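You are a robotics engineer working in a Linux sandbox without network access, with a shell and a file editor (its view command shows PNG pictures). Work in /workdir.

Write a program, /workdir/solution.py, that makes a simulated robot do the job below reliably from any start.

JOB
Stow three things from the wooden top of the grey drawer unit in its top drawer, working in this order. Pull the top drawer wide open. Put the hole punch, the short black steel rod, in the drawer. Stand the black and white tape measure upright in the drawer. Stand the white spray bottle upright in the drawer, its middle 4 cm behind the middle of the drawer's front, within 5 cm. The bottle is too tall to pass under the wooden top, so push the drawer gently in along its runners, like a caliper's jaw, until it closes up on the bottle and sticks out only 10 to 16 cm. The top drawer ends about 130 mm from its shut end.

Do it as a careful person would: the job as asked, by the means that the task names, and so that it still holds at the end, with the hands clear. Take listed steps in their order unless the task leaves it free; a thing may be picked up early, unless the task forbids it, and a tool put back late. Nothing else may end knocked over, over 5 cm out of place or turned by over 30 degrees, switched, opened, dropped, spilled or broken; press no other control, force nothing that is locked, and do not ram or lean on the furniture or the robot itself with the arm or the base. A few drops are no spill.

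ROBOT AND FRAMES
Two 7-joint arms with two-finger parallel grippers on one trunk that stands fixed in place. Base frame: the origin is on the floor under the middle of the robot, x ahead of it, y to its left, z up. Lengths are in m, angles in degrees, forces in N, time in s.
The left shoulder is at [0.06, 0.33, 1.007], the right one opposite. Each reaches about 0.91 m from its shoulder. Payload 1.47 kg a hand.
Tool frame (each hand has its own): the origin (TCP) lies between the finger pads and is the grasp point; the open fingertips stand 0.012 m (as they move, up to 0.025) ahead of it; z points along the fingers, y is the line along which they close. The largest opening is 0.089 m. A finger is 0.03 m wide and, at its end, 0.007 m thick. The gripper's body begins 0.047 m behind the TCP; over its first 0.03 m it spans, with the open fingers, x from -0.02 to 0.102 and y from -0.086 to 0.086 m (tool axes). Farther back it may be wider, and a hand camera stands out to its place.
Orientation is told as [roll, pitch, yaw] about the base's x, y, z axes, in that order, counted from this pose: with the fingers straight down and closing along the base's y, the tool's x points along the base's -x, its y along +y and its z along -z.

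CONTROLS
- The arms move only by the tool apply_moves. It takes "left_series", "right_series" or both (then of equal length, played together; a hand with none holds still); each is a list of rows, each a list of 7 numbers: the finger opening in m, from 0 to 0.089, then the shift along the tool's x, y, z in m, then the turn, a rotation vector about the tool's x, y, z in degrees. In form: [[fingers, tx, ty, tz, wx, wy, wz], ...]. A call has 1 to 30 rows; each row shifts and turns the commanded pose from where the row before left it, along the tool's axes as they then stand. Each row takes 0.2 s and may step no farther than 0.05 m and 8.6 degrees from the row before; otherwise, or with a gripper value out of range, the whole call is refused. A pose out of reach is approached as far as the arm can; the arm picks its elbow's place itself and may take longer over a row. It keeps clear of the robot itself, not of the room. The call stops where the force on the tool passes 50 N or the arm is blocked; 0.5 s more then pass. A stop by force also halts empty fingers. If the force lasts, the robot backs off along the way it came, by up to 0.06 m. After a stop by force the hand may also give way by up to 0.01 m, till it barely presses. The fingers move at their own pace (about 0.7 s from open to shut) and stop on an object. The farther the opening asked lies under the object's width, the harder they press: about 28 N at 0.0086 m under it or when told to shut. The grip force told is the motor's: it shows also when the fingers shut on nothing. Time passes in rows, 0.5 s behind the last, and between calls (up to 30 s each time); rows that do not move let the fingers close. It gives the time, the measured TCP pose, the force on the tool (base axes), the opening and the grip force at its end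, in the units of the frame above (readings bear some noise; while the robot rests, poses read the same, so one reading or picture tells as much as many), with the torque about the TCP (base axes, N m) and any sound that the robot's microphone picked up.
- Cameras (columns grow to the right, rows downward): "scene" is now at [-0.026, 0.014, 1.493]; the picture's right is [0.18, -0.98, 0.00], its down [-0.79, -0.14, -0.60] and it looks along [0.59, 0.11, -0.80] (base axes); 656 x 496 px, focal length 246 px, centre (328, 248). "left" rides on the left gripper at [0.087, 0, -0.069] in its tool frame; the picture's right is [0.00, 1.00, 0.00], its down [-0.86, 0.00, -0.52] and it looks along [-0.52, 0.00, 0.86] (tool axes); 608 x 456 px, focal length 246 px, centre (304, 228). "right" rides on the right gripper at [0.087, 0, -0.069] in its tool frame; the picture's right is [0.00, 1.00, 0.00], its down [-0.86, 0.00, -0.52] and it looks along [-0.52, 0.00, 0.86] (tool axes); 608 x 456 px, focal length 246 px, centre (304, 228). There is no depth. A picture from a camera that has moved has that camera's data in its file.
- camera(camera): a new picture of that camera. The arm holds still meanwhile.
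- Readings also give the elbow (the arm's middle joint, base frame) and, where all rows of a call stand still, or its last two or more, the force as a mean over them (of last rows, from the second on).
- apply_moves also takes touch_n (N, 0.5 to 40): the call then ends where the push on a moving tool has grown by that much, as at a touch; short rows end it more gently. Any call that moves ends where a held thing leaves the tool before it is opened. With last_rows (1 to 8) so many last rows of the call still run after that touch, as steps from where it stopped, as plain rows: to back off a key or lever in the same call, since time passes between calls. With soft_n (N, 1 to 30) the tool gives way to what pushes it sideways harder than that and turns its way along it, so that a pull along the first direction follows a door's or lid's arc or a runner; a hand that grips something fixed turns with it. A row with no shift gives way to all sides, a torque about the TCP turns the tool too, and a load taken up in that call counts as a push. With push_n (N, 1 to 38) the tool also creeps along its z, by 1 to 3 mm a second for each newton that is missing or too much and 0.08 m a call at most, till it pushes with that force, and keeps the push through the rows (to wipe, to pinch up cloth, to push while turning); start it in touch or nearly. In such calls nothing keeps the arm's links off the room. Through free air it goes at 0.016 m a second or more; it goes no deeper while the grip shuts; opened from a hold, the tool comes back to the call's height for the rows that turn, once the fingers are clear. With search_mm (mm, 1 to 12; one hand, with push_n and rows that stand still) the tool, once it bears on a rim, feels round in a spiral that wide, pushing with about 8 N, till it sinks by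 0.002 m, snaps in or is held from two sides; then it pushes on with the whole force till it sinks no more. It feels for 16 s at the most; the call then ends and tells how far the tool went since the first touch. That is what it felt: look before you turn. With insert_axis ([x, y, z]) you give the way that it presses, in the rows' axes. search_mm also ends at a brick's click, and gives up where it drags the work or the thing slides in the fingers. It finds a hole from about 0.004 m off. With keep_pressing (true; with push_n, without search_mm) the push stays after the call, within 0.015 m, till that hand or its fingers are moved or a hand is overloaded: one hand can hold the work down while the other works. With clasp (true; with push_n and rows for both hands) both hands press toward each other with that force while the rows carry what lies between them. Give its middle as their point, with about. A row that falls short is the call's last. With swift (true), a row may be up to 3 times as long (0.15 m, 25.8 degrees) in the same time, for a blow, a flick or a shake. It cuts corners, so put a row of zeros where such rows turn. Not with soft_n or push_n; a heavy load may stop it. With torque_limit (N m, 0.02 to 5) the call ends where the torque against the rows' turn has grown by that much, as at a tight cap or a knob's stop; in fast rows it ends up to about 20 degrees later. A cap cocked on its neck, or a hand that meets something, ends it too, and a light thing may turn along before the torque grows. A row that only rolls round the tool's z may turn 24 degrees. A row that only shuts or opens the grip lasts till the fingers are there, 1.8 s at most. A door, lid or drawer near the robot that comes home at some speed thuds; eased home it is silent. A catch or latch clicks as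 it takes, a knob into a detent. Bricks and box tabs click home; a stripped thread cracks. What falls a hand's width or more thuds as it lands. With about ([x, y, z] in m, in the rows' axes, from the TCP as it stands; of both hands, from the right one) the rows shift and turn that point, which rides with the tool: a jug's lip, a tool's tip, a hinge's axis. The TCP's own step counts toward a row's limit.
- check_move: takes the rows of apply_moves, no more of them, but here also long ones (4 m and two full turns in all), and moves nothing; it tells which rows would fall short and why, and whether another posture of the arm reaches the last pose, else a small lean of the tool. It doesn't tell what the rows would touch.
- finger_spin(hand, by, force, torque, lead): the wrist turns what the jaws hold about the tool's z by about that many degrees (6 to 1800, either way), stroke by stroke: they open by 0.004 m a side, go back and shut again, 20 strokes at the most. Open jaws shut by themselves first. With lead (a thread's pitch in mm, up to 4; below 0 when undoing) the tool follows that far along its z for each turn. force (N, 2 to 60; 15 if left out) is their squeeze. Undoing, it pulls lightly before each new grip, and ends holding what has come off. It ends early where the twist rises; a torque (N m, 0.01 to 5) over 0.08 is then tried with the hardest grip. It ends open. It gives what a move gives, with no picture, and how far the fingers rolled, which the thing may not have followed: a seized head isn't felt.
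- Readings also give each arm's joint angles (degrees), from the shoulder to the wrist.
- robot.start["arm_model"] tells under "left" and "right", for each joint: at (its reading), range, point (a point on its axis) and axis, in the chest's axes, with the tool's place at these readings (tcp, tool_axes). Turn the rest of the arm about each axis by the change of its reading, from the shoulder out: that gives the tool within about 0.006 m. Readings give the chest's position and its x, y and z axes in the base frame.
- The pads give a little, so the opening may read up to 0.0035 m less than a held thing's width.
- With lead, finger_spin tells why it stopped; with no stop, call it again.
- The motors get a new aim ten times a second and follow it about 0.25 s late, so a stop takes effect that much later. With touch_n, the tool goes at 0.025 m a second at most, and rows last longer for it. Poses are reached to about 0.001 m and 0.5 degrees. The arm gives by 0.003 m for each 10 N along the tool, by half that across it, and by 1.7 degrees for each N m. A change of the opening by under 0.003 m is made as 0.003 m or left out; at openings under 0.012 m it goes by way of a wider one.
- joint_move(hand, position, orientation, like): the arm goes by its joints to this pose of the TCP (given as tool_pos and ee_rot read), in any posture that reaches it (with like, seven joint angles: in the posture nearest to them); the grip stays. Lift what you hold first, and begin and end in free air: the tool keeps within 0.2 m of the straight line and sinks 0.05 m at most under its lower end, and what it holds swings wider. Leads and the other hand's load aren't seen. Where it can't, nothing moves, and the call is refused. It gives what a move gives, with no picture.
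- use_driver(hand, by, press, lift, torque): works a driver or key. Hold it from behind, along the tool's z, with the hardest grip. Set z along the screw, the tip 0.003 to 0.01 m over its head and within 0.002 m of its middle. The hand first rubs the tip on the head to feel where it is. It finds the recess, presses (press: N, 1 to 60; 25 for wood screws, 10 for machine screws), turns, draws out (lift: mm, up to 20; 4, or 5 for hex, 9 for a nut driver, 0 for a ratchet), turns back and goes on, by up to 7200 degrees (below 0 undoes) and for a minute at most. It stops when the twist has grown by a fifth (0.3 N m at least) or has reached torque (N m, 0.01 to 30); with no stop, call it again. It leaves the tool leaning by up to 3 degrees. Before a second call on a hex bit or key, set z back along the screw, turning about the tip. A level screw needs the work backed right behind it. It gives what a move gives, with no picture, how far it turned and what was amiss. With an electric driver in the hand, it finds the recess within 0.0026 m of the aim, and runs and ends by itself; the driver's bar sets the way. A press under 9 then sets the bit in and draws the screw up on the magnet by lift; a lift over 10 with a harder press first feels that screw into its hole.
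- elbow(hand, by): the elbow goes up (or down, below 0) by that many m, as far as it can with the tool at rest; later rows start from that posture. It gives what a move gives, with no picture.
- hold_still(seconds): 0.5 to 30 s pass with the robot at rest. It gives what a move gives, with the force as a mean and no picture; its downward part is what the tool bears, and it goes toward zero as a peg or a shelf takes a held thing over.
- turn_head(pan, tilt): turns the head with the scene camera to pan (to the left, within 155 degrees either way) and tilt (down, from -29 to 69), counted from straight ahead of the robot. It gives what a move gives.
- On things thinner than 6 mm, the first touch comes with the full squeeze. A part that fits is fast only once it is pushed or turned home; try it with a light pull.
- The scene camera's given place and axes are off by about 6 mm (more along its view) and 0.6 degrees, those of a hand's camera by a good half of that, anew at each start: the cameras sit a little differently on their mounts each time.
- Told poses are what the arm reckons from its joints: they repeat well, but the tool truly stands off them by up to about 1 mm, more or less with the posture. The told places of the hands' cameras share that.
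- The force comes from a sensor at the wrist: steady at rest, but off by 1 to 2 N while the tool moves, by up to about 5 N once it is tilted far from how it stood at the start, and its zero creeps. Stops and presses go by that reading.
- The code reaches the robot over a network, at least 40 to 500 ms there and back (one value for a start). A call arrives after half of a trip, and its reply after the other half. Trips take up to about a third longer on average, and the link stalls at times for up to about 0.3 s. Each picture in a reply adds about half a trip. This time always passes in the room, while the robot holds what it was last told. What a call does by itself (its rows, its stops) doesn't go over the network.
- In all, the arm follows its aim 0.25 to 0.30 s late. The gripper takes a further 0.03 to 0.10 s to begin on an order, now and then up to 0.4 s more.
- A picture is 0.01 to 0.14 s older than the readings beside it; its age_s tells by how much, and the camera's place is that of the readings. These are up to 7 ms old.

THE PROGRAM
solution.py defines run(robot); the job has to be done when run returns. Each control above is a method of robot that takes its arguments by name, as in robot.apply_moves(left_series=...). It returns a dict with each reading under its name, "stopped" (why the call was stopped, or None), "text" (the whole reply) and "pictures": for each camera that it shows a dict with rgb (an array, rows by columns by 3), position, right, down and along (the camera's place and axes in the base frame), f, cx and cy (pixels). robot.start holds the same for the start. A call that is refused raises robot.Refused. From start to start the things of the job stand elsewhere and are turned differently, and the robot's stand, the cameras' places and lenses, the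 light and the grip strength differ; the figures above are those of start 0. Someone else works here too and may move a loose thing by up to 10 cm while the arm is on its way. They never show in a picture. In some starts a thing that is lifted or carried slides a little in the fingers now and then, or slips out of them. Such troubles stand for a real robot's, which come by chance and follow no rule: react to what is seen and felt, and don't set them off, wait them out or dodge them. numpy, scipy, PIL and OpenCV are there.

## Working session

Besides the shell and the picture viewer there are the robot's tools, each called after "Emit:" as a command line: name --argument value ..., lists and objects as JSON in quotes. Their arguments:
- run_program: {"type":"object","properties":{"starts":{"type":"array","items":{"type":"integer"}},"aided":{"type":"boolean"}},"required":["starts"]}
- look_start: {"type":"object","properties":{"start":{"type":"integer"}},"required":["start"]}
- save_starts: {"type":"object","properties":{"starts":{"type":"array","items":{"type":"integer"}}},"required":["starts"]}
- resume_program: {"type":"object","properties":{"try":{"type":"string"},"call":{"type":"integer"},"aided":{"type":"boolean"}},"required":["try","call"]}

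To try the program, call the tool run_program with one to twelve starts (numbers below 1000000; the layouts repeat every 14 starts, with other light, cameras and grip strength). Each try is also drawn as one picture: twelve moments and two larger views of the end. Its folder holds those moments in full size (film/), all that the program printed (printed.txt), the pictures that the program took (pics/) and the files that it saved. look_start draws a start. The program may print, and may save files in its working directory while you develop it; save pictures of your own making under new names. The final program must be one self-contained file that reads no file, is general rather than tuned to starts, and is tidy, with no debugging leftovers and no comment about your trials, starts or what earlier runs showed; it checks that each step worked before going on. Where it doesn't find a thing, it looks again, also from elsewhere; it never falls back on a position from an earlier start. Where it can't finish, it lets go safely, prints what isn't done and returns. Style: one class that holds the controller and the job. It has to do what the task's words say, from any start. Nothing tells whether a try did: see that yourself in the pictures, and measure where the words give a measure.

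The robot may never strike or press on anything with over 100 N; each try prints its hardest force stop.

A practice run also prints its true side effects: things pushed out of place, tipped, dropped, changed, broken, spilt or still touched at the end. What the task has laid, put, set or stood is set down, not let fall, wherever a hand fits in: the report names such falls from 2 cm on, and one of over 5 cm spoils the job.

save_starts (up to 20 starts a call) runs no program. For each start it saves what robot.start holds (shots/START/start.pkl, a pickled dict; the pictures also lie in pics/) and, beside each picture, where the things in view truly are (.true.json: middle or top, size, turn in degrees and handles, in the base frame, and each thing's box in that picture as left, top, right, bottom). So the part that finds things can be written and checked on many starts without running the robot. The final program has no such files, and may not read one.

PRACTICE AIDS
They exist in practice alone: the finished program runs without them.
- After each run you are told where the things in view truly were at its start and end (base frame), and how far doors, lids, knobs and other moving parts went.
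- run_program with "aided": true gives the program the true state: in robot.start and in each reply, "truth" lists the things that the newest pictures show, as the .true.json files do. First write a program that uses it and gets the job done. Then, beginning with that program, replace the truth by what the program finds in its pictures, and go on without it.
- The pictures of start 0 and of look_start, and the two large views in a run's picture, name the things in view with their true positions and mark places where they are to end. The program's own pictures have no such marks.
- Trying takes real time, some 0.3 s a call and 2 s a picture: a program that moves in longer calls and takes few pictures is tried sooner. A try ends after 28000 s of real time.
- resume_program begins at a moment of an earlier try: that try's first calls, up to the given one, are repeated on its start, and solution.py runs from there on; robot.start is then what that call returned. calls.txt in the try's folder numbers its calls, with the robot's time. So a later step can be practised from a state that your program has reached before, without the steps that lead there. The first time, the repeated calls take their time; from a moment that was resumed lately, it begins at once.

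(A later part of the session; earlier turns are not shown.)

```bash
cd /workdir/dev; grep -v CHECK ../runs/026_start5/log.txt | cut -c1-230 | head -40; python mkres.py 021_start2 -1 PUNCH,TAPE
```

```text
  310.9 l n12  [-0.1802, 0.3726, 0.2719] F [-0.1, 0.3, 0.8] M [0.01, -0.05, 0.04] w 0.088 q [33, -32, -33, 109, 8, 112, 63] st 0.0 
  314.1 l n12  [-0.1707, 0.2406, 0.2042] F [-0.1, 0.3, 0.5] M [-0.06, -0.06, 0.04] w 0.088 q [59, -11, -28, 105, -1, 114, 7] st 0.0 
  318.1 l n12  [-0.1613, 0.0376, 0.099] F [0.1, 0.3, 0.4] M [-0.07, 0.03, -0.01] w 0.088 q [79, 10, -17, 101, -17, 91, -40] st 0.0 
  320.7 l n9  [-0.1535, -0.1515, 0.003] F [0.1, 0.1, 0.8] M [-0.04, 0.09, -0.01] w 0.088 q [78, 28, -6, 94, -31, 59, -76] st 0.0 
  326.7 l n12  [-0.1641, 0.1005, 0.1305] F [-0.2, 0.1, 0.5] M [-0.05, -0.03, -0.01] w 0.088 q [73, 3, -18, 102, -12, 99, -29] st 0.0 
  329.9 l n12  [-0.1735, 0.2807, 0.2224] F [-0.5, 0.1, 0.6] M [-0.01, -0.12, 0.03] w 0.088 q [55, -17, -33, 106, 1, 115, 21] st 0.0 
  333.0 l n12  [-0.1828, 0.3884, 0.2783] F [-0.4, 0.0, 0.4] M [0.03, -0.07, 0.04] w 0.088 q [24, -38, -30, 113, 10, 107, 79] st 0.0 
  335.6 l n9  [-0.1901, 0.4343, 0.3018] F [-0.3, 0.0, 0.8] M [0.04, 0.01, 0.01] w 0.088 q [-2, -52, -16, 124, 11, 92, 122] st 0.0 
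STUDY 3 tape @[-0.098, -0.134, -0.135] e[-4, -1, 0] -0° tilt1 up1.0 y0.0 True far: tape @[-0.096, -0.136, -0.135] e[-2, -3, 0] -0° tilt1 up1.0 cpu 1.4
SURVEY 3 open 0.3458/0.3533 hole @[-0.099, 0.134, -0.135] e[-3, 7, 0] 2° tilt88 up1.0 | tape @[-0.098, -0.134, -0.135] e[-4, -1, 0] -0° tilt1 up1.0 | spray lean 90 tilt91 centre e[-7, 0, 0] ['spra 182', 'tape 55', 'hole 29'] cpu 3
RAISE ('left', [0.0, -0.97, -0.26], array([30.  ,  0.18,  0.  ,  0.  ])) lean 90.0
  341.6 l n12  [-0.1883, 0.1461, 0.0985] F [-0.4, 0.2, 0.5] M [-0.02, -0.06, 0.0] w 0.0481 q [29, -27, 13, 137, 5, 69, 86] st 0.0 
  343.6 l n6  [-0.1884, 0.0012, -0.0035] F [-0.4, 0.2, 0.4] M [-0.03, 0.0, -0.02] w 0.0481 q [34, -1, 27, 133, -19, 43, 78] st 0.0 
INSPECT 6 spray lean 90 tilt91 centre e[-6, 5, 0] sc 149.4 ag 0.84 mv 8 before [-7, 0, 0]
  346.6 l n3  [-0.1715, 0.0056, -0.0505] F [-0.3, -0.1, 0.6] M [0.01, -0.01, 0.0] w 0.0481 q [33, 5, 26, 135, -27, 36, 86] st 0.0 
INSPECT 9 spray lean 90 tilt91 centre e[-6, 5, 0] sc 114.2 ag 0.79 mv 0 before [-6, 5, 0]
  349.1 l n2  [-0.1726, 0.0044, -0.0514] F [-0.3, 0.1, 0.5] M [-0.01, -0.02, -0.01] w 0.0481 q [33, 5, 26, 135, -28, 36, 86] st 0.0 
  351.8 l n10 {'touch_n': 3.0} [-0.1602, 0.0061, -0.0999] F [-0.5, 0.9, 0.5] M [-0.11, -0.04, -0.03] w 0.0481 q [34, 14, 22, 134, -37, 31, 92] st 0.0 
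INSPECT 12 spray lean 90 tilt91 centre e[-5, 11, 0] sc 48.7 ag 0.56 mv 17 before [-6, 5, 0]
  355.3 l n2  [-0.1605, 0.0056, -0.0992] F [-0.5, 0.3, 0.5] M [-0.02, -0.02, -0.01] w 0.0324 q [34, 14, 22, 134, -37, 31, 92] st 0.0 
  362.9 l n30  [-0.1324, -0.0053, 0.0667] F [-0.5, 0.0, -7.5] M [-0.03, 0.05, 0.07] w 0.0311 q [5, 26, 29, 100, 39, 88, 52] st 0.0 
  364.9 l n6  [-0.1193, 0.0156, 0.0763] F [-0.5, 0.0, -7.8] M [0.07, -0.08, 0.06] w 0.0311 q [-1, 28, 28, 105, 51, 92, 48] st 0.0 
LOAD 15 spray@[-0.13, 0.01, -0.117] e[-5, 1, 0] -1° tilt1 up1.0 seen tilt 0.8 sc 100.8 ag 0.84 mv 8 nominal [-2, 4, 6] -1° tilt1 up1.0
  367.2 l n1  [-0.1191, 0.0154, 0.0761] F [-0.4, -0.1, -7.4] M [0.1, -0.1, 0.08] w 0.0311 q [-1, 28, 28, 105, 51, 92, 48] st 0.0 
  369.1 l n7 {'touch_n': 2.5} [-0.1191, 0.0157, 0.0595] F [-0.1, 0.0, -4.2] M [0.1, -0.11, 0.08] w 0.0311 q [0, 29, 28, 105, 50, 90, 46] st 0.0 stopped in row 6 (left hand): TOUCH
  370.5 l n2  [-0.1189, 0.0154, 0.0597] F [0.3, -1.3, 0.9] M [0.09, -0.04, 0.08] w 0.0484 q [0, 29, 28, 105, 50, 90, 47] st 0.0 
  372.9 l n8  [-0.0746, 0.0525, 0.1151] F [-0.3, -0.4, 0.8] M [0.1, -0.09, 0.02] w 0.0488 q [-4, 29, 26, 95, 48, 100, 52] st 0.0 
  377.4 l n12  [-0.1497, 0.3655, 0.2424] F [-0.4, -0.4, 0.5] M [0.1, -0.01, 0.05] w 0.088 q [-36, -37, 1, 130, 42, 103, 71] st 0.0 
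  379.4 l n6  [-0.1878, 0.4325, 0.3053] F [0.0, -0.1, 0.4] M [0.05, 0.02, -0.02] w 0.088 q [-48, -46, 2, 120, 31, 104, 96] st 0.0 
  JM left 381.3 [-2.3, -52.0, -16.4, 123.5, 10.7, 92.4, 122.9] None
SURVEY 18 open 0.3458/0.3533 hole @[-0.099, 0.134, -0.135] e[-3, 7, 0] 2° tilt88 up1.0 | tape @[-0.098, -0.134, -0.135] e[-4, -1, 0] -0° tilt1 up1.0 | spray@[-0.125, 0.01, -0.135] e[-4, -2, 0] -2° tilt0 up1.0 ['spra 251', 'tape 38
PLAN spray bottle left z [-0.0, -0.01, -1.0] x [0.61, -0.79, 0.0] [0.0, 0.0, 0.255] 0.027 skew 0 cpu 1.0
  389.5 l n12  [-0.1603, 0.2448, 0.2679] F [0.0, 0.3, 0.8] M [-0.01, -0.03, 0.02] w 0.072 q [30, -27, -10, 110, 10, 100, 74] st 0.0 
  393.6 l n12  [-0.1328, 0.0591, 0.2312] F [-0.2, 0.2, 0.4] M [-0.03, -0.02, 0.0] w 0.072 q [46, -4, 0, 95, 1, 91, 15] st 0.0 
  395.0 l n3  [-0.1264, 0.0122, 0.2223] F [-0.5, 0.2, 0.7] M [-0.03, -0.07, 0.0] w 0.072 q [48, 0, 2, 91, 0, 87, -2] st 0.0 
INSPECT 21 spray@[-0.124, 0.011, -0.135] e[-3, -1, 0] -3° tilt0 up1.0 sc 187.8 ag 0.80 mv 1 before [-4, -2, 0] -2° tilt0 up1.0
  398.4 l n3  [-0.1222, 0.0133, 0.1695] F [-0.4, 0.3, 0.6] M [-0.03, -0.06, 0.0] w 0.072 q [47, 0, 2, 101, 0, 78, -4] st 0.0 
INSPECT 24 spray@[-0.124, 0.01, -0.135] e[-3, -2, 0] -3° tilt0 up1.0 sc 177.8 ag 0.80 mv 1 before [-3, -1, 0] -3° tilt0 up1.0
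  401.1 l n2  [-0.1231, 0.012, 0.169] F [-0.3, 0.2, 0.5] M [-0.02, -0.04, 0.0] w 0.072 q [48, 0, 2, 100, 0, 79, -3] st 0.0 
  403.9 l n10 {'touch_n': 3.0} [-0.1231, 0.0121, 0.1208] F [-0.4, 0.0, 0.6] M [0.0, -0.06, 0.0] w 0.072 q [47, 0, 2, 108, 0, 71, -4] st 0.0 
```

```bash
cd /workdir/dev; grep -v CHECK ../runs/025_start6/log.txt | cut -c1-230 | sed -n 40,125p
```

```text
  443.9 l n2  [-0.1066, 0.0502, -0.0994] F [0.6, -0.6, -0.6] M [0.1, 0.09, 0.0] w 0.0656 q [56, 21, -14, 121, 7, 38, -130] st 0.0 
  446.2 l n8  [-0.1069, 0.0493, 0.0002] F [0.5, -0.3, -1.0] M [0.05, 0.07, 0.0] w 0.0656 q [56, 10, -15, 116, 2, 52, -126] st 0.0 
  449.6 l n12  [-0.1428, 0.1524, 0.0823] F [0.2, -0.9, -0.9] M [0.14, 0.04, 0.0] w 0.0876 q [59, -8, -20, 123, -9, 70, -43] st 0.0 
  452.6 l n12  [-0.1767, 0.2543, 0.1634] F [0.7, -0.8, -0.6] M [0.12, 0.11, -0.02] w 0.0876 q [44, -18, -20, 117, -1, 93, 19] st 0.0 
  455.7 l n12  [-0.2122, 0.357, 0.2447] F [0.2, -0.9, -0.5] M [0.09, 0.04, -0.03] w 0.0876 q [21, -36, -22, 120, 9, 99, 79] st 0.0 
  458.2 l n9  [-0.2384, 0.434, 0.3056] F [0.4, -0.8, 0.0] M [0.11, 0.05, 0.02] w 0.0876 q [-3, -51, -16, 123, 11, 92, 121] st 0.0 
SURVEY 24 open 0.3957/0.3954 hole @[-0.087, -0.129, -0.135] e[2, 3, 0] 3° tilt88 up1.0 | tape @[-0.091, 0.134, -0.135] e[-3, 2, -1] -3° tilt1 up1.0 | spray lean 90 tilt91 centre e[5, -6, 0] ['spra 62', 'tape 58', 'hole 26'] cpu 3.
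RAISE ('right', [0.0, -1.0, -0.0], array([-9.e+01,  6.e-02,  0.e+00,  0.e+00])) lean 90.0
  467.9 r n12  [-0.1821, -0.1678, 0.175] F [0.5, -0.3, -0.5] M [0.06, 0.08, 0.06] w 0.0476 q [16, -36, -9, 135, 18, 77, 92] st 0.0 
  471.1 r n12  [-0.157, -0.0956, 0.1175] F [0.5, -0.6, -0.5] M [0.08, 0.1, -0.01] w 0.0476 q [34, -8, -8, 116, 4, 86, 18] st 0.0 
  474.2 r n12  [-0.1321, -0.0249, 0.0589] F [0.9, -0.3, -0.4] M [0.01, 0.12, -0.01] w 0.0476 q [41, -3, -2, 122, -7, 65, -58] st 0.0 
  477.2 r n12  [-0.1072, 0.046, 0.0009] F [0.4, -0.6, -0.3] M [0.06, 0.07, 0.01] w 0.0476 q [45, 9, -4, 118, 0, 52, -156] st 1.0 
INSPECT 27 spray lean 90 tilt91 centre e[5, -5, 0] sc 58.5 ag 0.72 mv 5 before [5, -6, 0]
  479.4 r n3  [-0.105, 0.046, -0.0486] F [0.9, -0.3, -0.6] M [0.03, 0.12, 0.01] w 0.0476 q [44, 14, -4, 120, 1, 45, -155] st 1.0 
INSPECT 30 spray lean 90 tilt91 centre e[3, -5, 0] sc 51.1 ag 0.85 mv 4 before [5, -5, 0]
  481.5 r n2  [-0.1076, 0.0451, -0.0484] F [0.9, -0.2, -0.4] M [0.02, 0.13, 0.01] w 0.0476 q [45, 13, -4, 121, 1, 44, -153] st 0.9 
  484.4 r n11 {'touch_n': 3.0} [-0.1079, 0.0447, -0.1] F [0.8, -0.4, -0.6] M [0.06, 0.12, 0.01] w 0.0476 q [44, 19, -3, 122, 1, 38, -153] st 0.9 
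INSPECT 33 spray lean 90 tilt91 centre e[4, -9, 0] sc 8.3 ag 0.43 mv 11 before [3, -5, 0]
  486.7 r n2  [-0.1075, 0.0447, -0.099] F [0.8, -0.5, -0.2] M [0.01, 0.12, 0.02] w 0.0348 q [44, 19, -3, 122, 1, 38, -153] st 0.9 
  494.2 r n30  [-0.1955, -0.0405, 0.0496] F [1.7, 0.7, -3.3] M [0.04, 0.03, -0.13] w 0.0308 q [57, -11, 13, 148, -63, 72, -46] st 0.5 
  499.1 r n21  [-0.2543, 0.0078, 0.0743] F [1.3, 0.3, -0.5] M [-0.08, -0.03, -0.22] w 0.0 q [66, 38, 12, 93, -43, 134, -24] st 0.3 stopped in row 21 (right hand): the held thing left the tool
Trouble: the right hand did not arrive: stopped in row 21 (right hand): the held thing left the tool.
  500.4 r n2  [-0.2541, 0.0078, 0.0744] F [1.7, 0.2, -0.1] M [-0.09, -0.04, -0.22] w 0.018 q [66, 38, 12, 93, -43, 134, -24] st 0.3 
  503.1 r n8  [-0.2716, 0.0648, 0.1143] F [1.4, -0.2, -0.5] M [-0.11, -0.04, -0.22] w 0.018 q [63, 47, 26, 74, -50, 149, -25] st 0.7 
MOVED 503.1 spray bottle (0.293, -0.075, 0.897, 23.0, 7) -> (0.287, -0.06, 0.895, 22.0, 0)
  506.4 r n12  [-0.2059, 0.0003, 0.2295] F [1.6, -0.5, -0.3] M [-0.05, 0.04, -0.26] w 0.0876 q [52, 52, 14, 37, -43, 169, -33] st 2.8 
  509.5 r n12  [-0.2193, -0.1311, 0.2595] F [0.8, -0.1, -0.7] M [0.03, 0.14, 0.03] w 0.0876 q [34, 6, -28, 90, 29, 138, 31] st 0.7 
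  512.5 r n12  [-0.2332, -0.2618, 0.2892] F [0.2, 0.1, -0.5] M [0.04, 0.04, 0.05] w 0.0876 q [4, -41, -21, 121, 24, 101, 88] st 0.0 
  514.4 r n6  [-0.2385, -0.3278, 0.3057] F [0.6, -0.2, -0.5] M [0.04, 0.06, 0.06] w 0.0876 q [-13, -49, -12, 122, 16, 94, 115] st 0.0 
  JM right 516.3 [-2.7, -51.7, -16.5, 123.2, 11.1, 92.8, 122.2] None
SURVEY 36 open 0.3957/0.3954 hole @[-0.087, -0.129, -0.135] e[2, 3, 0] 3° tilt88 up1.0 | tape @[-0.091, 0.134, -0.135] e[-3, 2, -1] -3° tilt1 up1.0 | spray@[-0.246, -0.004, -0.135] e[4, 2, 0] -4° tilt0 up1.0 ['spra 228', 'tape 67'
PLAN spray bottle right z [0.0, 0.0, -1.0] x [0.95, 0.31, 0.0] [0.0, 0.0, 0.255] 0.027 skew 0 cpu 1.9
  525.3 r n12  [-0.2427, -0.1835, 0.2671] F [0.6, -0.1, -0.5] M [0.04, 0.09, 0.04] w 0.0716 q [24, -38, -10, 118, 9, 101, 85] st 0.0 
  528.4 r n12  [-0.2451, -0.0397, 0.2291] F [0.6, -0.5, -0.5] M [0.06, 0.09, 0.01] w 0.0716 q [45, -24, 0, 114, 1, 92, 43] st 0.0 
  529.7 r n3  [-0.246, -0.0035, 0.219] F [0.6, -0.3, -0.4] M [0.03, 0.08, 0.02] w 0.0716 q [48, -21, 0, 114, 0, 87, 31] st 0.0 
INSPECT 39 spray@[-0.245, -0.008, -0.135] e[5, -2, 0] -4° tilt0 up1.0 sc 70.3 ag 0.54 mv 4 before [4, 2, 0] -4° tilt0 up1.0
  531.9 r n3  [-0.2451, -0.0088, 0.1708] F [0.8, -0.5, -0.3] M [0.06, 0.11, 0.02] w 0.0716 q [50, -23, -1, 124, 0, 79, 31] st 0.0 
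INSPECT 42 spray@[-0.245, -0.008, -0.135] e[5, -2, 0] -4° tilt0 up1.0 sc 67.2 ag 0.48 mv 0 before [5, -2, 0] -4° tilt0 up1.0
  533.8 r n2  [-0.2452, -0.009, 0.1695] F [0.8, -0.4, -0.4] M [0.05, 0.12, 0.02] w 0.0716 q [50, -23, -1, 123, 0, 79, 31] st 0.0 
  536.4 r n10 {'touch_n': 3.0} [-0.245, -0.0078, 0.1201] F [0.6, -0.3, -0.4] M [0.03, 0.09, 0.02] w 0.0716 q [49, -23, 0, 132, 0, 71, 31] st 0.0 
INSPECT 45 spray@[-0.245, -0.008, -0.135] e[5, -2, 0] -4° tilt0 up1.0 sc 53.9 ag 0.47 mv 0 before [5, -2, 0] -4° tilt0 up1.0
  538.8 r n2  [-0.2447, -0.0076, 0.1205] F [1.5, 0.3, -0.1] M [0.07, 0.06, 0.02] w 0.024 q [49, -23, 0, 132, 0, 71, 31] st 0.0 
  540.2 r n4  [-0.2447, -0.0076, 0.1457] F [0.6, -0.2, -8.5] M [0.01, 0.05, 0.01] w 0.024 q [49, -23, 0, 128, 0, 75, 31] st 0.0 
LOAD 48 spray@[-0.247, -0.008, -0.109] e[1, 0, 0] 0° tilt0 up1.0 seen tilt 0.6 sc 63.2 ag 0.57 mv 4 nominal [6, 1, 0] 0° tilt0 up1.0
  545.0 r n15  [-0.2959, -0.0003, 0.145] F [0.7, -0.3, -8.3] M [0.08, 0.1, 0.02] w 0.024 q [62, -28, -4, 131, -2, 76, -31] st 0.0 
  547.1 r n8 {'touch_n': 2.5} [-0.2959, -0.0003, 0.1206] F [0.5, -0.4, -5.7] M [0.08, 0.09, 0.01] w 0.024 q [61, -28, -4, 135, -2, 72, -31] st 0.0 stopped in row 7 (right hand): TOUCH
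  548.3 r n2  [-0.2958, -0.0003, 0.1206] F [0.9, -0.2, -0.4] M [0.03, 0.13, 0.01] w 0.0416 q [61, -28, -4, 135, -2, 72, -31] st 0.0 
  550.4 r n7  [-0.2956, -0.0008, 0.2205] F [0.7, -0.3, -0.2] M [0.05, 0.1, 0.01] w 0.0416 q [61, -27, -3, 118, -1, 88, -31] st 0.0 
  553.8 r n12  [-0.2765, -0.109, 0.2497] F [0.6, -0.2, -0.5] M [0.03, 0.1, 0.01] w 0.0876 q [40, -31, -2, 115, 2, 104, 24] st 0.0 
  556.9 r n12  [-0.258, -0.2176, 0.278] F [0.4, 0.0, -0.4] M [0.03, 0.07, 0.03] w 0.0876 q [17, -38, -11, 115, 10, 108, 71] st 0.0 
  559.9 r n12  [-0.2392, -0.3265, 0.3061] F [0.5, 0.4, -0.3] M [-0.04, 0.04, 0.01] w 0.0876 q [-12, -49, -12, 123, 16, 94, 116] st 0.0 
  JM right 561.0 [-2.4, -52.3, -16.5, 123.7, 10.8, 92.4, 122.3] None
SURVEY 51 open 0.3957/0.3954 hole @[-0.087, -0.129, -0.135] e[2, 3, 0] 3° tilt88 up1.0 | tape @[-0.091, 0.134, -0.135] e[-3, 2, -1] -3° tilt1 up1.0 | spray@[-0.296, 0.0, -0.135] e[1, 4, 0] 1° tilt0 up1.0 ['spra 121', 'tape 65', 'h
  567.9 r n12  [-0.2958, -0.093, 0.2452] F [0.6, -0.3, -0.3] M [0.04, 0.09, 0.04] w 0.0664 q [27, -41, 0, 125, 18, 96, 89] st 0.0 
  571.0 r n12  [-0.3509, 0.1409, 0.1852] F [0.7, -0.1, -0.4] M [0.01, 0.11, 0.0] w 0.0664 q [49, -3, 18, 101, 9, 87, 51] st 0.0 
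  574.3 r n12  [-0.3512, 0.1421, 0.0451] F [0.7, -0.1, -0.2] M [0.01, 0.09, 0.01] w 0.0664 q [52, -4, 20, 126, 2, 57, -18] st 0.0 
  575.3 r n2  [-0.3513, 0.1396, 0.0079] F [0.6, 0.0, -0.4] M [0.0, 0.07, 0.02] w 0.0664 q [52, -1, 20, 129, 0, 51, -17] st 0.0 
  577.8 r n9 {'touch_n': 4} [-0.3519, 0.1395, -0.0377] F [0.7, -0.2, -0.2] M [0.02, 0.1, 0.01] w 0.0664 q [52, 3, 20, 133, -1, 44, -15] st 0.0 
  580.0 r n2  [-0.3521, 0.1397, -0.0374] F [1.0, -0.4, -0.2] M [0.05, 0.32, 0.08] w 0.03 q [52, 2, 20, 133, -1, 43, -15] st 0.0 
  583.1 r n12  [-0.2835, 0.1397, -0.0369] F [-4.0, -2.4, 2.2] M [-0.21, 0.18, -0.04] w 0.03 q [47, 7, 17, 127, -2, 45, -23] st 0.0 
  586.2 r n12  [-0.2135, 0.1399, -0.0371] F [-5.2, -1.8, 1.3] M [0.04, 0.03, -0.11] w 0.03 q [43, 13, 14, 119, -4, 47, -29] st 0.0 
  589.2 r n12  [-0.1425, 0.1396, -0.0372] F [-3.7, -1.2, -0.3] M [0.09, 0.15, -0.07] w 0.03 q [42, 20, 9, 109, -3, 50, -36] st 0.0 
  590.9 r n5  [-0.1128, 0.1394, -0.0371] F [-5.1, -3.6, 1.8] M [-0.08, 0.34, 0.14] w 0.03 q [41, 23, 8, 104, -3, 52, -38] st 0.0 
  594.0 r n12 {'touch_n': 9} [-0.0807, 0.1397, -0.0374] F [-6.9, -2.5, 1.0] M [-0.07, 0.12, -0.16] w 0.03 q [39, 27, 7, 98, -4, 54, -41] st 0.0 
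  595.7 r n2  [-0.0806, 0.1397, -0.0374] F [0.5, -0.2, -0.4] M [0.02, 0.07, 0.01] w 0.0548 q [39, 27, 7, 98, -4, 54, -41] st 0.0 
  597.0 r n3  [-0.0777, 0.1398, 0.0441] F [0.7, -0.2, -0.5] M [0.01, 0.1, 0.01] w 0.0548 q [38, 22, 8, 92, -3, 65, -41] st 0.0 
  600.3 r n12  [-0.1525, 0.0424, 0.2261] F [0.6, -0.2, -0.4] M [0.03, 0.08, 0.01] w 0.088 q [37, 1, 7, 88, 0, 95, 0] st 0.0 
  603.4 r n12  [-0.197, -0.1057, 0.2829] F [0.4, 0.1, -0.5] M [0.0, 0.08, 0.03] w 0.088 q [25, -20, -4, 102, 14, 103, 69] st 0.0 
  606.5 r n12  [-0.2402, -0.3264, 0.306] F [0.6, 0.1, 0.1] M [-0.02, 0.08, 0.05] w 0.088 q [-9, -50, -13, 123, 14, 93, 118] st 0.0 
SURVEY 54 open 0.1247/0.1239 hole @[0.184, -0.129, -0.135] e[2, 3, 0] 3° tilt88 up1.0 | tape @[0.18, 0.134, -0.135] e[-4, 2, -1] -3° tilt1 up1.0 | spray@[-0.025, 0.0, -0.135] e[1, 4, 0] 1° tilt0 up1.0 ['spra 269'] cpu 1.9
The job is done.
```

```bash
cd /workdir/dev; ls; wc -l stow.py; awk 'length>120' stow.py | wc -l; cat sm.sh; cat aid.py; cat mkres.py
```

```text
aid.py
c1.py
cands.pkl
cands2.pkl
d1.py
d2.py
d3.py
drop.py
droptape.py
e1.py
e2.py
e3.py
e4.py
e5.py
f1.py
f2.py
fake.py
g1.py
i1.py
lib0.py
logs.py
mkres.py
mont.py
p1.py
p2.py
pv.py
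q1.py
q2.py
q3.py
q4.py
q5.py
q6.py
r1.py
res1.py
s1.py
s2.py
s3.py
s4.py
s5.py
s6.py
s7.py
sh.py
sm.sh
stow.py
stow_v1.py
stow_v2.py
stow_v3.py
stow_v4.py
stow_v5.py
stow_v6.py
stow_v7.py
t1.py
t10.py
t11.py
t12.py
t13.py
t14.py
t15.py
t16.py
t17.py
t2.py
t3.py
t4.py
t5.py
t6.py
t7.py
t8.py
t9.py
tape_eps.pkl
td.py
u1.py
u2.py
u3.py
v1.py
v2.py
v3.py
v4.py
v5.py
v6.py
vz.py
1369 stow.py
0
#!/bin/bash
# summary of runs
for d in $(ls -d ../runs/$1_* | sort -V); do echo "== $d"; grep -E "Trouble|MOVED|BAD|RAISE|Not done|Traceback|Error|heard|None cpu" $d/log.txt | cut -c1-${2:-200} | head -${3:-14}; done


import time,pickle,builtins,traceback
LOG=[]; OUT=open('log.txt','w')
def note(*a): builtins.print(*a,file=OUT,flush=True)
def print(*a): note(*a); builtins.print(*a)
class Logged(Stower):
    seen={}
    def truth(self): return {t['name']:t for t in self.state.get('truth',[])}
    def true_pose(self,t):
        n=t['name']; c=t['centre']
        if n==PUNCH: P=shift(c[0],c[1],c[2]-0.006)@turn('z',t['yaw']-90)
        elif n==TAPE: P=shift(c[0],c[1],c[2]-0.0335)@turn('z',t['yaw'])
        else: P=shift(c[0],c[1],c[2]-0.135)@turn('z',t['yaw'])@shift(0.0035)
        return inv(self.unit)@P
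    tag='?'
    def call(self,control,**a):
        r=super().call(control,**a)
        if control=='apply_moves':
            h='left' if 'left_series' in a else 'right'; T=self.tool(h); tw=self.posture(h,T)
            note('  %5.1f %s n%d'%(r['t'],h[0],len(a[h+'_series'])),{k:v for k,v in a.items() if 'series' not in k} or '',np.round(T[:3,3],4).tolist(),'F',r[h+'_force'],'M',r[h+'_wrist_torque'],'w',r[h+'_gripper_width'],'q',[int(q) for q in r[h+'_joint angles']],'st %.1f'%tw[3],(r['stopped'] or '').replace('the force on the tool changed by as much as was asked','TOUCH').split(';')[0][:100],*[l for l in r['text'].split('\n') if l.startswith('heard')])
        if control=='elbow': note('  ELBOW',a['hand'],r['t'],r[a['hand']+'_joint angles'],r[a['hand']+'_elbow'],r['stopped'])
        if control=='joint_move': note('  JM',a['hand'],r['t'],r[a['hand']+'_joint angles'],r['stopped'])
        if control=='camera':
            c=a['camera']
            LOG.append(dict(tag=self.tag,cam=c,n=len(LOG),pic={k:(cv2.imencode('.png',v)[1] if k=='rgb' else v) for k,v in r['pictures'][c].items()},truth=self.truth(),unit=self.unit.copy(),opening=self.opening,held=self.held,places=dict(self.places),state={k:v for k,v in self.state.items() if k not in('pictures','truth','text')}))
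        for n,t in self.truth().items():
            if n in THINGS and self.opening>0.33 and abs(self.truth().get('top drawer',{'now':self.opening})['now']-self.opening)<0.004:
                o=self.seen.get(n); now=(*t['centre'],t['yaw'],t['tilt'])
                if o and not(self.held and self.held[0]==n) and (norm(np.subtract(o[:3],now[:3]))>0.004 or abs((o[3]-now[3]+180)%360-180)>6 or abs(o[4]-now[4])>4): note('MOVED',r.get('t'),n,o,'->',now)
                self.seen[n]=now
        return r
    def reachable(self,hand,path):
        try: r=self.robot.check_move(**{f"{hand}_series": self.rows(hand, path, 1.0, 180)})
        except self.robot.Refused as e: note('   REFUSED',e); return False
        if 'fall short' in r['text']: note('   CHECK',len(path),r['text'][:150])
        return 'fall short' not in r['text']
    def plan_pick(self,name,spots):
        t=time.process_time(); p=super().plan_pick(name,spots)
        if not p: note('PLAN',name,None,'cpu %.1f'%(time.process_time()-t)); return p
        G=self.grasp_pose(name,p[1])
        note('PLAN',name,p[0],'z',np.round(G[:3,2],2).tolist(),'x',np.round(G[:3,0],2).tolist(),np.round(p[1]['pose'][:3,3],3).tolist(),p[1]['width'],'skew',p[1]['skew'],'cpu %.1f'%(time.process_time()-t))
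        return p
    def err(self,n,P=None):
        P=self.places.get(n) if P is None else P; t=self.lasttruth.get(n)
        if P is None: return n[:5]+' NONE'+(' (MISSED)' if t else '')
        if not t: return n[:5]+' notruth'
        if n==BOTTLE and t['tilt']>12: return 'spray lean %.0f tilt%s centre e%s'%(lean_of(P),t['tilt'],np.round(1000*((self.unit@P@shift(-0.0035,0,0.135))[:3,3]-t['centre'])).astype(int).tolist())
        if n==TAPE and t['tilt']>12: return 'tape seen tilt %.0f%s true tilt%s z%.3f centre e%s'%(np.degrees(np.arccos(np.clip(P[2,2],-1,1))),'L' if abs(P[2,1])>0.9 else '',t['tilt'],t['centre'][2],np.round(1000*((self.unit@P@shift(0,0,0.0335))[:3,3]-t['centre'])).astype(int).tolist())
        T=self.true_pose(t); d=(P[:3,3]-T[:3,3])*1000; y=np.degrees(np.arctan2(P[1,0],P[0,0])-np.arctan2(T[1,0],T[0,0])); m=360 if n==BOTTLE else 180; y=(y+m/2)%m-m/2
        return '%s@%s e%s %.0f° tilt%s up%.1f%s'%(n[:5],np.round(P[:3,3],3).tolist(),np.round(d).astype(int).tolist(),y,t['tilt'],P[2,2],' BAD' if norm(d)>15 or abs(y)>20 else '')
    def photo(self,c):
        v=super().photo(c); self.lasttruth.update(self.truth()); return v
    def refine(self,views,name,*a):
        r=super().refine(views,name,*a); self.last='sc %.1f ag %.2f mv %.0f'%(r[0],self.agreement(views,name,r[1]),1000*apart(r[1],a[0])[0]); self.lastpose=r[1]; return r
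    def search(self,views,name):
        r=super().search(views,name); self.scores.append('%s %.0f'%(name[:4],r[0])); return r
    def find_unit(self):
        self.tag='UNIT'; self.lasttruth={}; super().find_unit(); hd=self.lasttruth.get('top drawer',{'handles':[[0,0,0]]})['handles'][0]
        self.true_unit=shift(hd[0]-0.0044,hd[1],0.895); note('UNIT',np.round((self.unit-self.true_unit)[:3,3]*1000,1).tolist())
    def pull_handle(self,hand):
        super().pull_handle(hand); note('UNIT',np.round((self.unit-self.true_unit)[:3,3]*1000,1).tolist())
    def survey(self):
        self.tag='SURVEY'; self.lasttruth={}; self.scores=[]; t=time.process_time(); super().survey()
        note('SURVEY',len(LOG)-1,'open %.4f/%s'%(self.opening,self.lasttruth.get('top drawer',{}).get('now')),' | '.join(self.err(n) for n in THINGS),self.scores,'cpu %.1f'%(time.process_time()-t))
    def inspect(self,hand,name):
        self.tag='INSPECT'; self.lasttruth={}; b=self.places[name]
        try: super().inspect(hand,name)
        finally: note('INSPECT',len(LOG)-1,self.err(name,self.lastpose),self.last,'before',self.err(name,b).split(' e')[-1])
    def hanging(self,hand):
        self.tag='LOAD'; self.lasttruth={}; n,ih=self.held
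        P=super().hanging(hand); note('LOAD',len(LOG)-1,self.err(n,P),'seen tilt %.1f'%np.degrees(np.arccos(min(1,P[2,2]))),self.last,'nominal',self.err(n,self.tool(hand)@ih).split(' e')[-1]); return P
    def study_tape(self):
        b=self.err(TAPE); self.tag='STUDY'; self.lasttruth={}; t=time.process_time(); n=len(LOG); super().study_tape(); P=self.places.get(TAPE,np.eye(4))
        note('STUDY',len(LOG)-1 if len(LOG)>n else 'NOVIEW',self.err(TAPE),'y%.1f'%P[2,1],TAPE in self.studied,'far:',b,'cpu %.1f'%(time.process_time()-t)); self.tag='SURVEY'
    def plan_raising(self):
        p=super().plan_raising(); note('RAISE',p and (p[0],np.round(p[1]['pose'][:3,2],2).tolist(),p[3]),'lean',lean_of(self.places[BOTTLE])); return p
def run(robot):
    try: Logged(robot).work()
    except Exception: print(traceback.format_exc()[-900:])
    finally: pickle.dump(LOG,open('log.pkl','wb'))
"""mkres.py RUN : writes ../solution.py that goes on from the state of that run's last record (development only)"""
import sys,pickle
from stow import *
run=sys.argv[1]; k=int(sys.argv[2]) if len(sys.argv)>2 else -1
e=pickle.load(open(f'../runs/{run}/log.pkl','rb'))[k]
st=pickle.load(open('../shots/0/start.pkl','rb'))
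done=sys.argv[3].split(',') if len(sys.argv)>3 else []
src=open('stow.py').read()+open('aid.py').read()+f'''
class Resumed(Logged):
    def shoulder(self,hand): return self.from_base(np.add({ {h:list(map(float,st['arm_model'][h]['point'][1])) for h in HANDS} }[hand],{list(map(float,st['chest position']))}))
    def find_unit(self):
        self.lasttruth={{}}; self.unit=np.array({e['unit'].tolist()}); self.opening={float(e['opening'])}; self.ajar=self.unit_touched=True
        self.call('hold_still',seconds=0.5); self.set_down={{{','.join(done)}}} or set()
        for h in HANDS:
            if not self.parked(h): self.set_jaws(h,OPEN); self.glide(h,[shift(z=0.05)@self.tool(h)])
def run(robot):
    try: Resumed(robot).work()
    except Exception: print(traceback.format_exc()[-900:])
    finally: pickle.dump(LOG,open('log.pkl','wb'))
'''
open('../solution.py','w').write(src)
```

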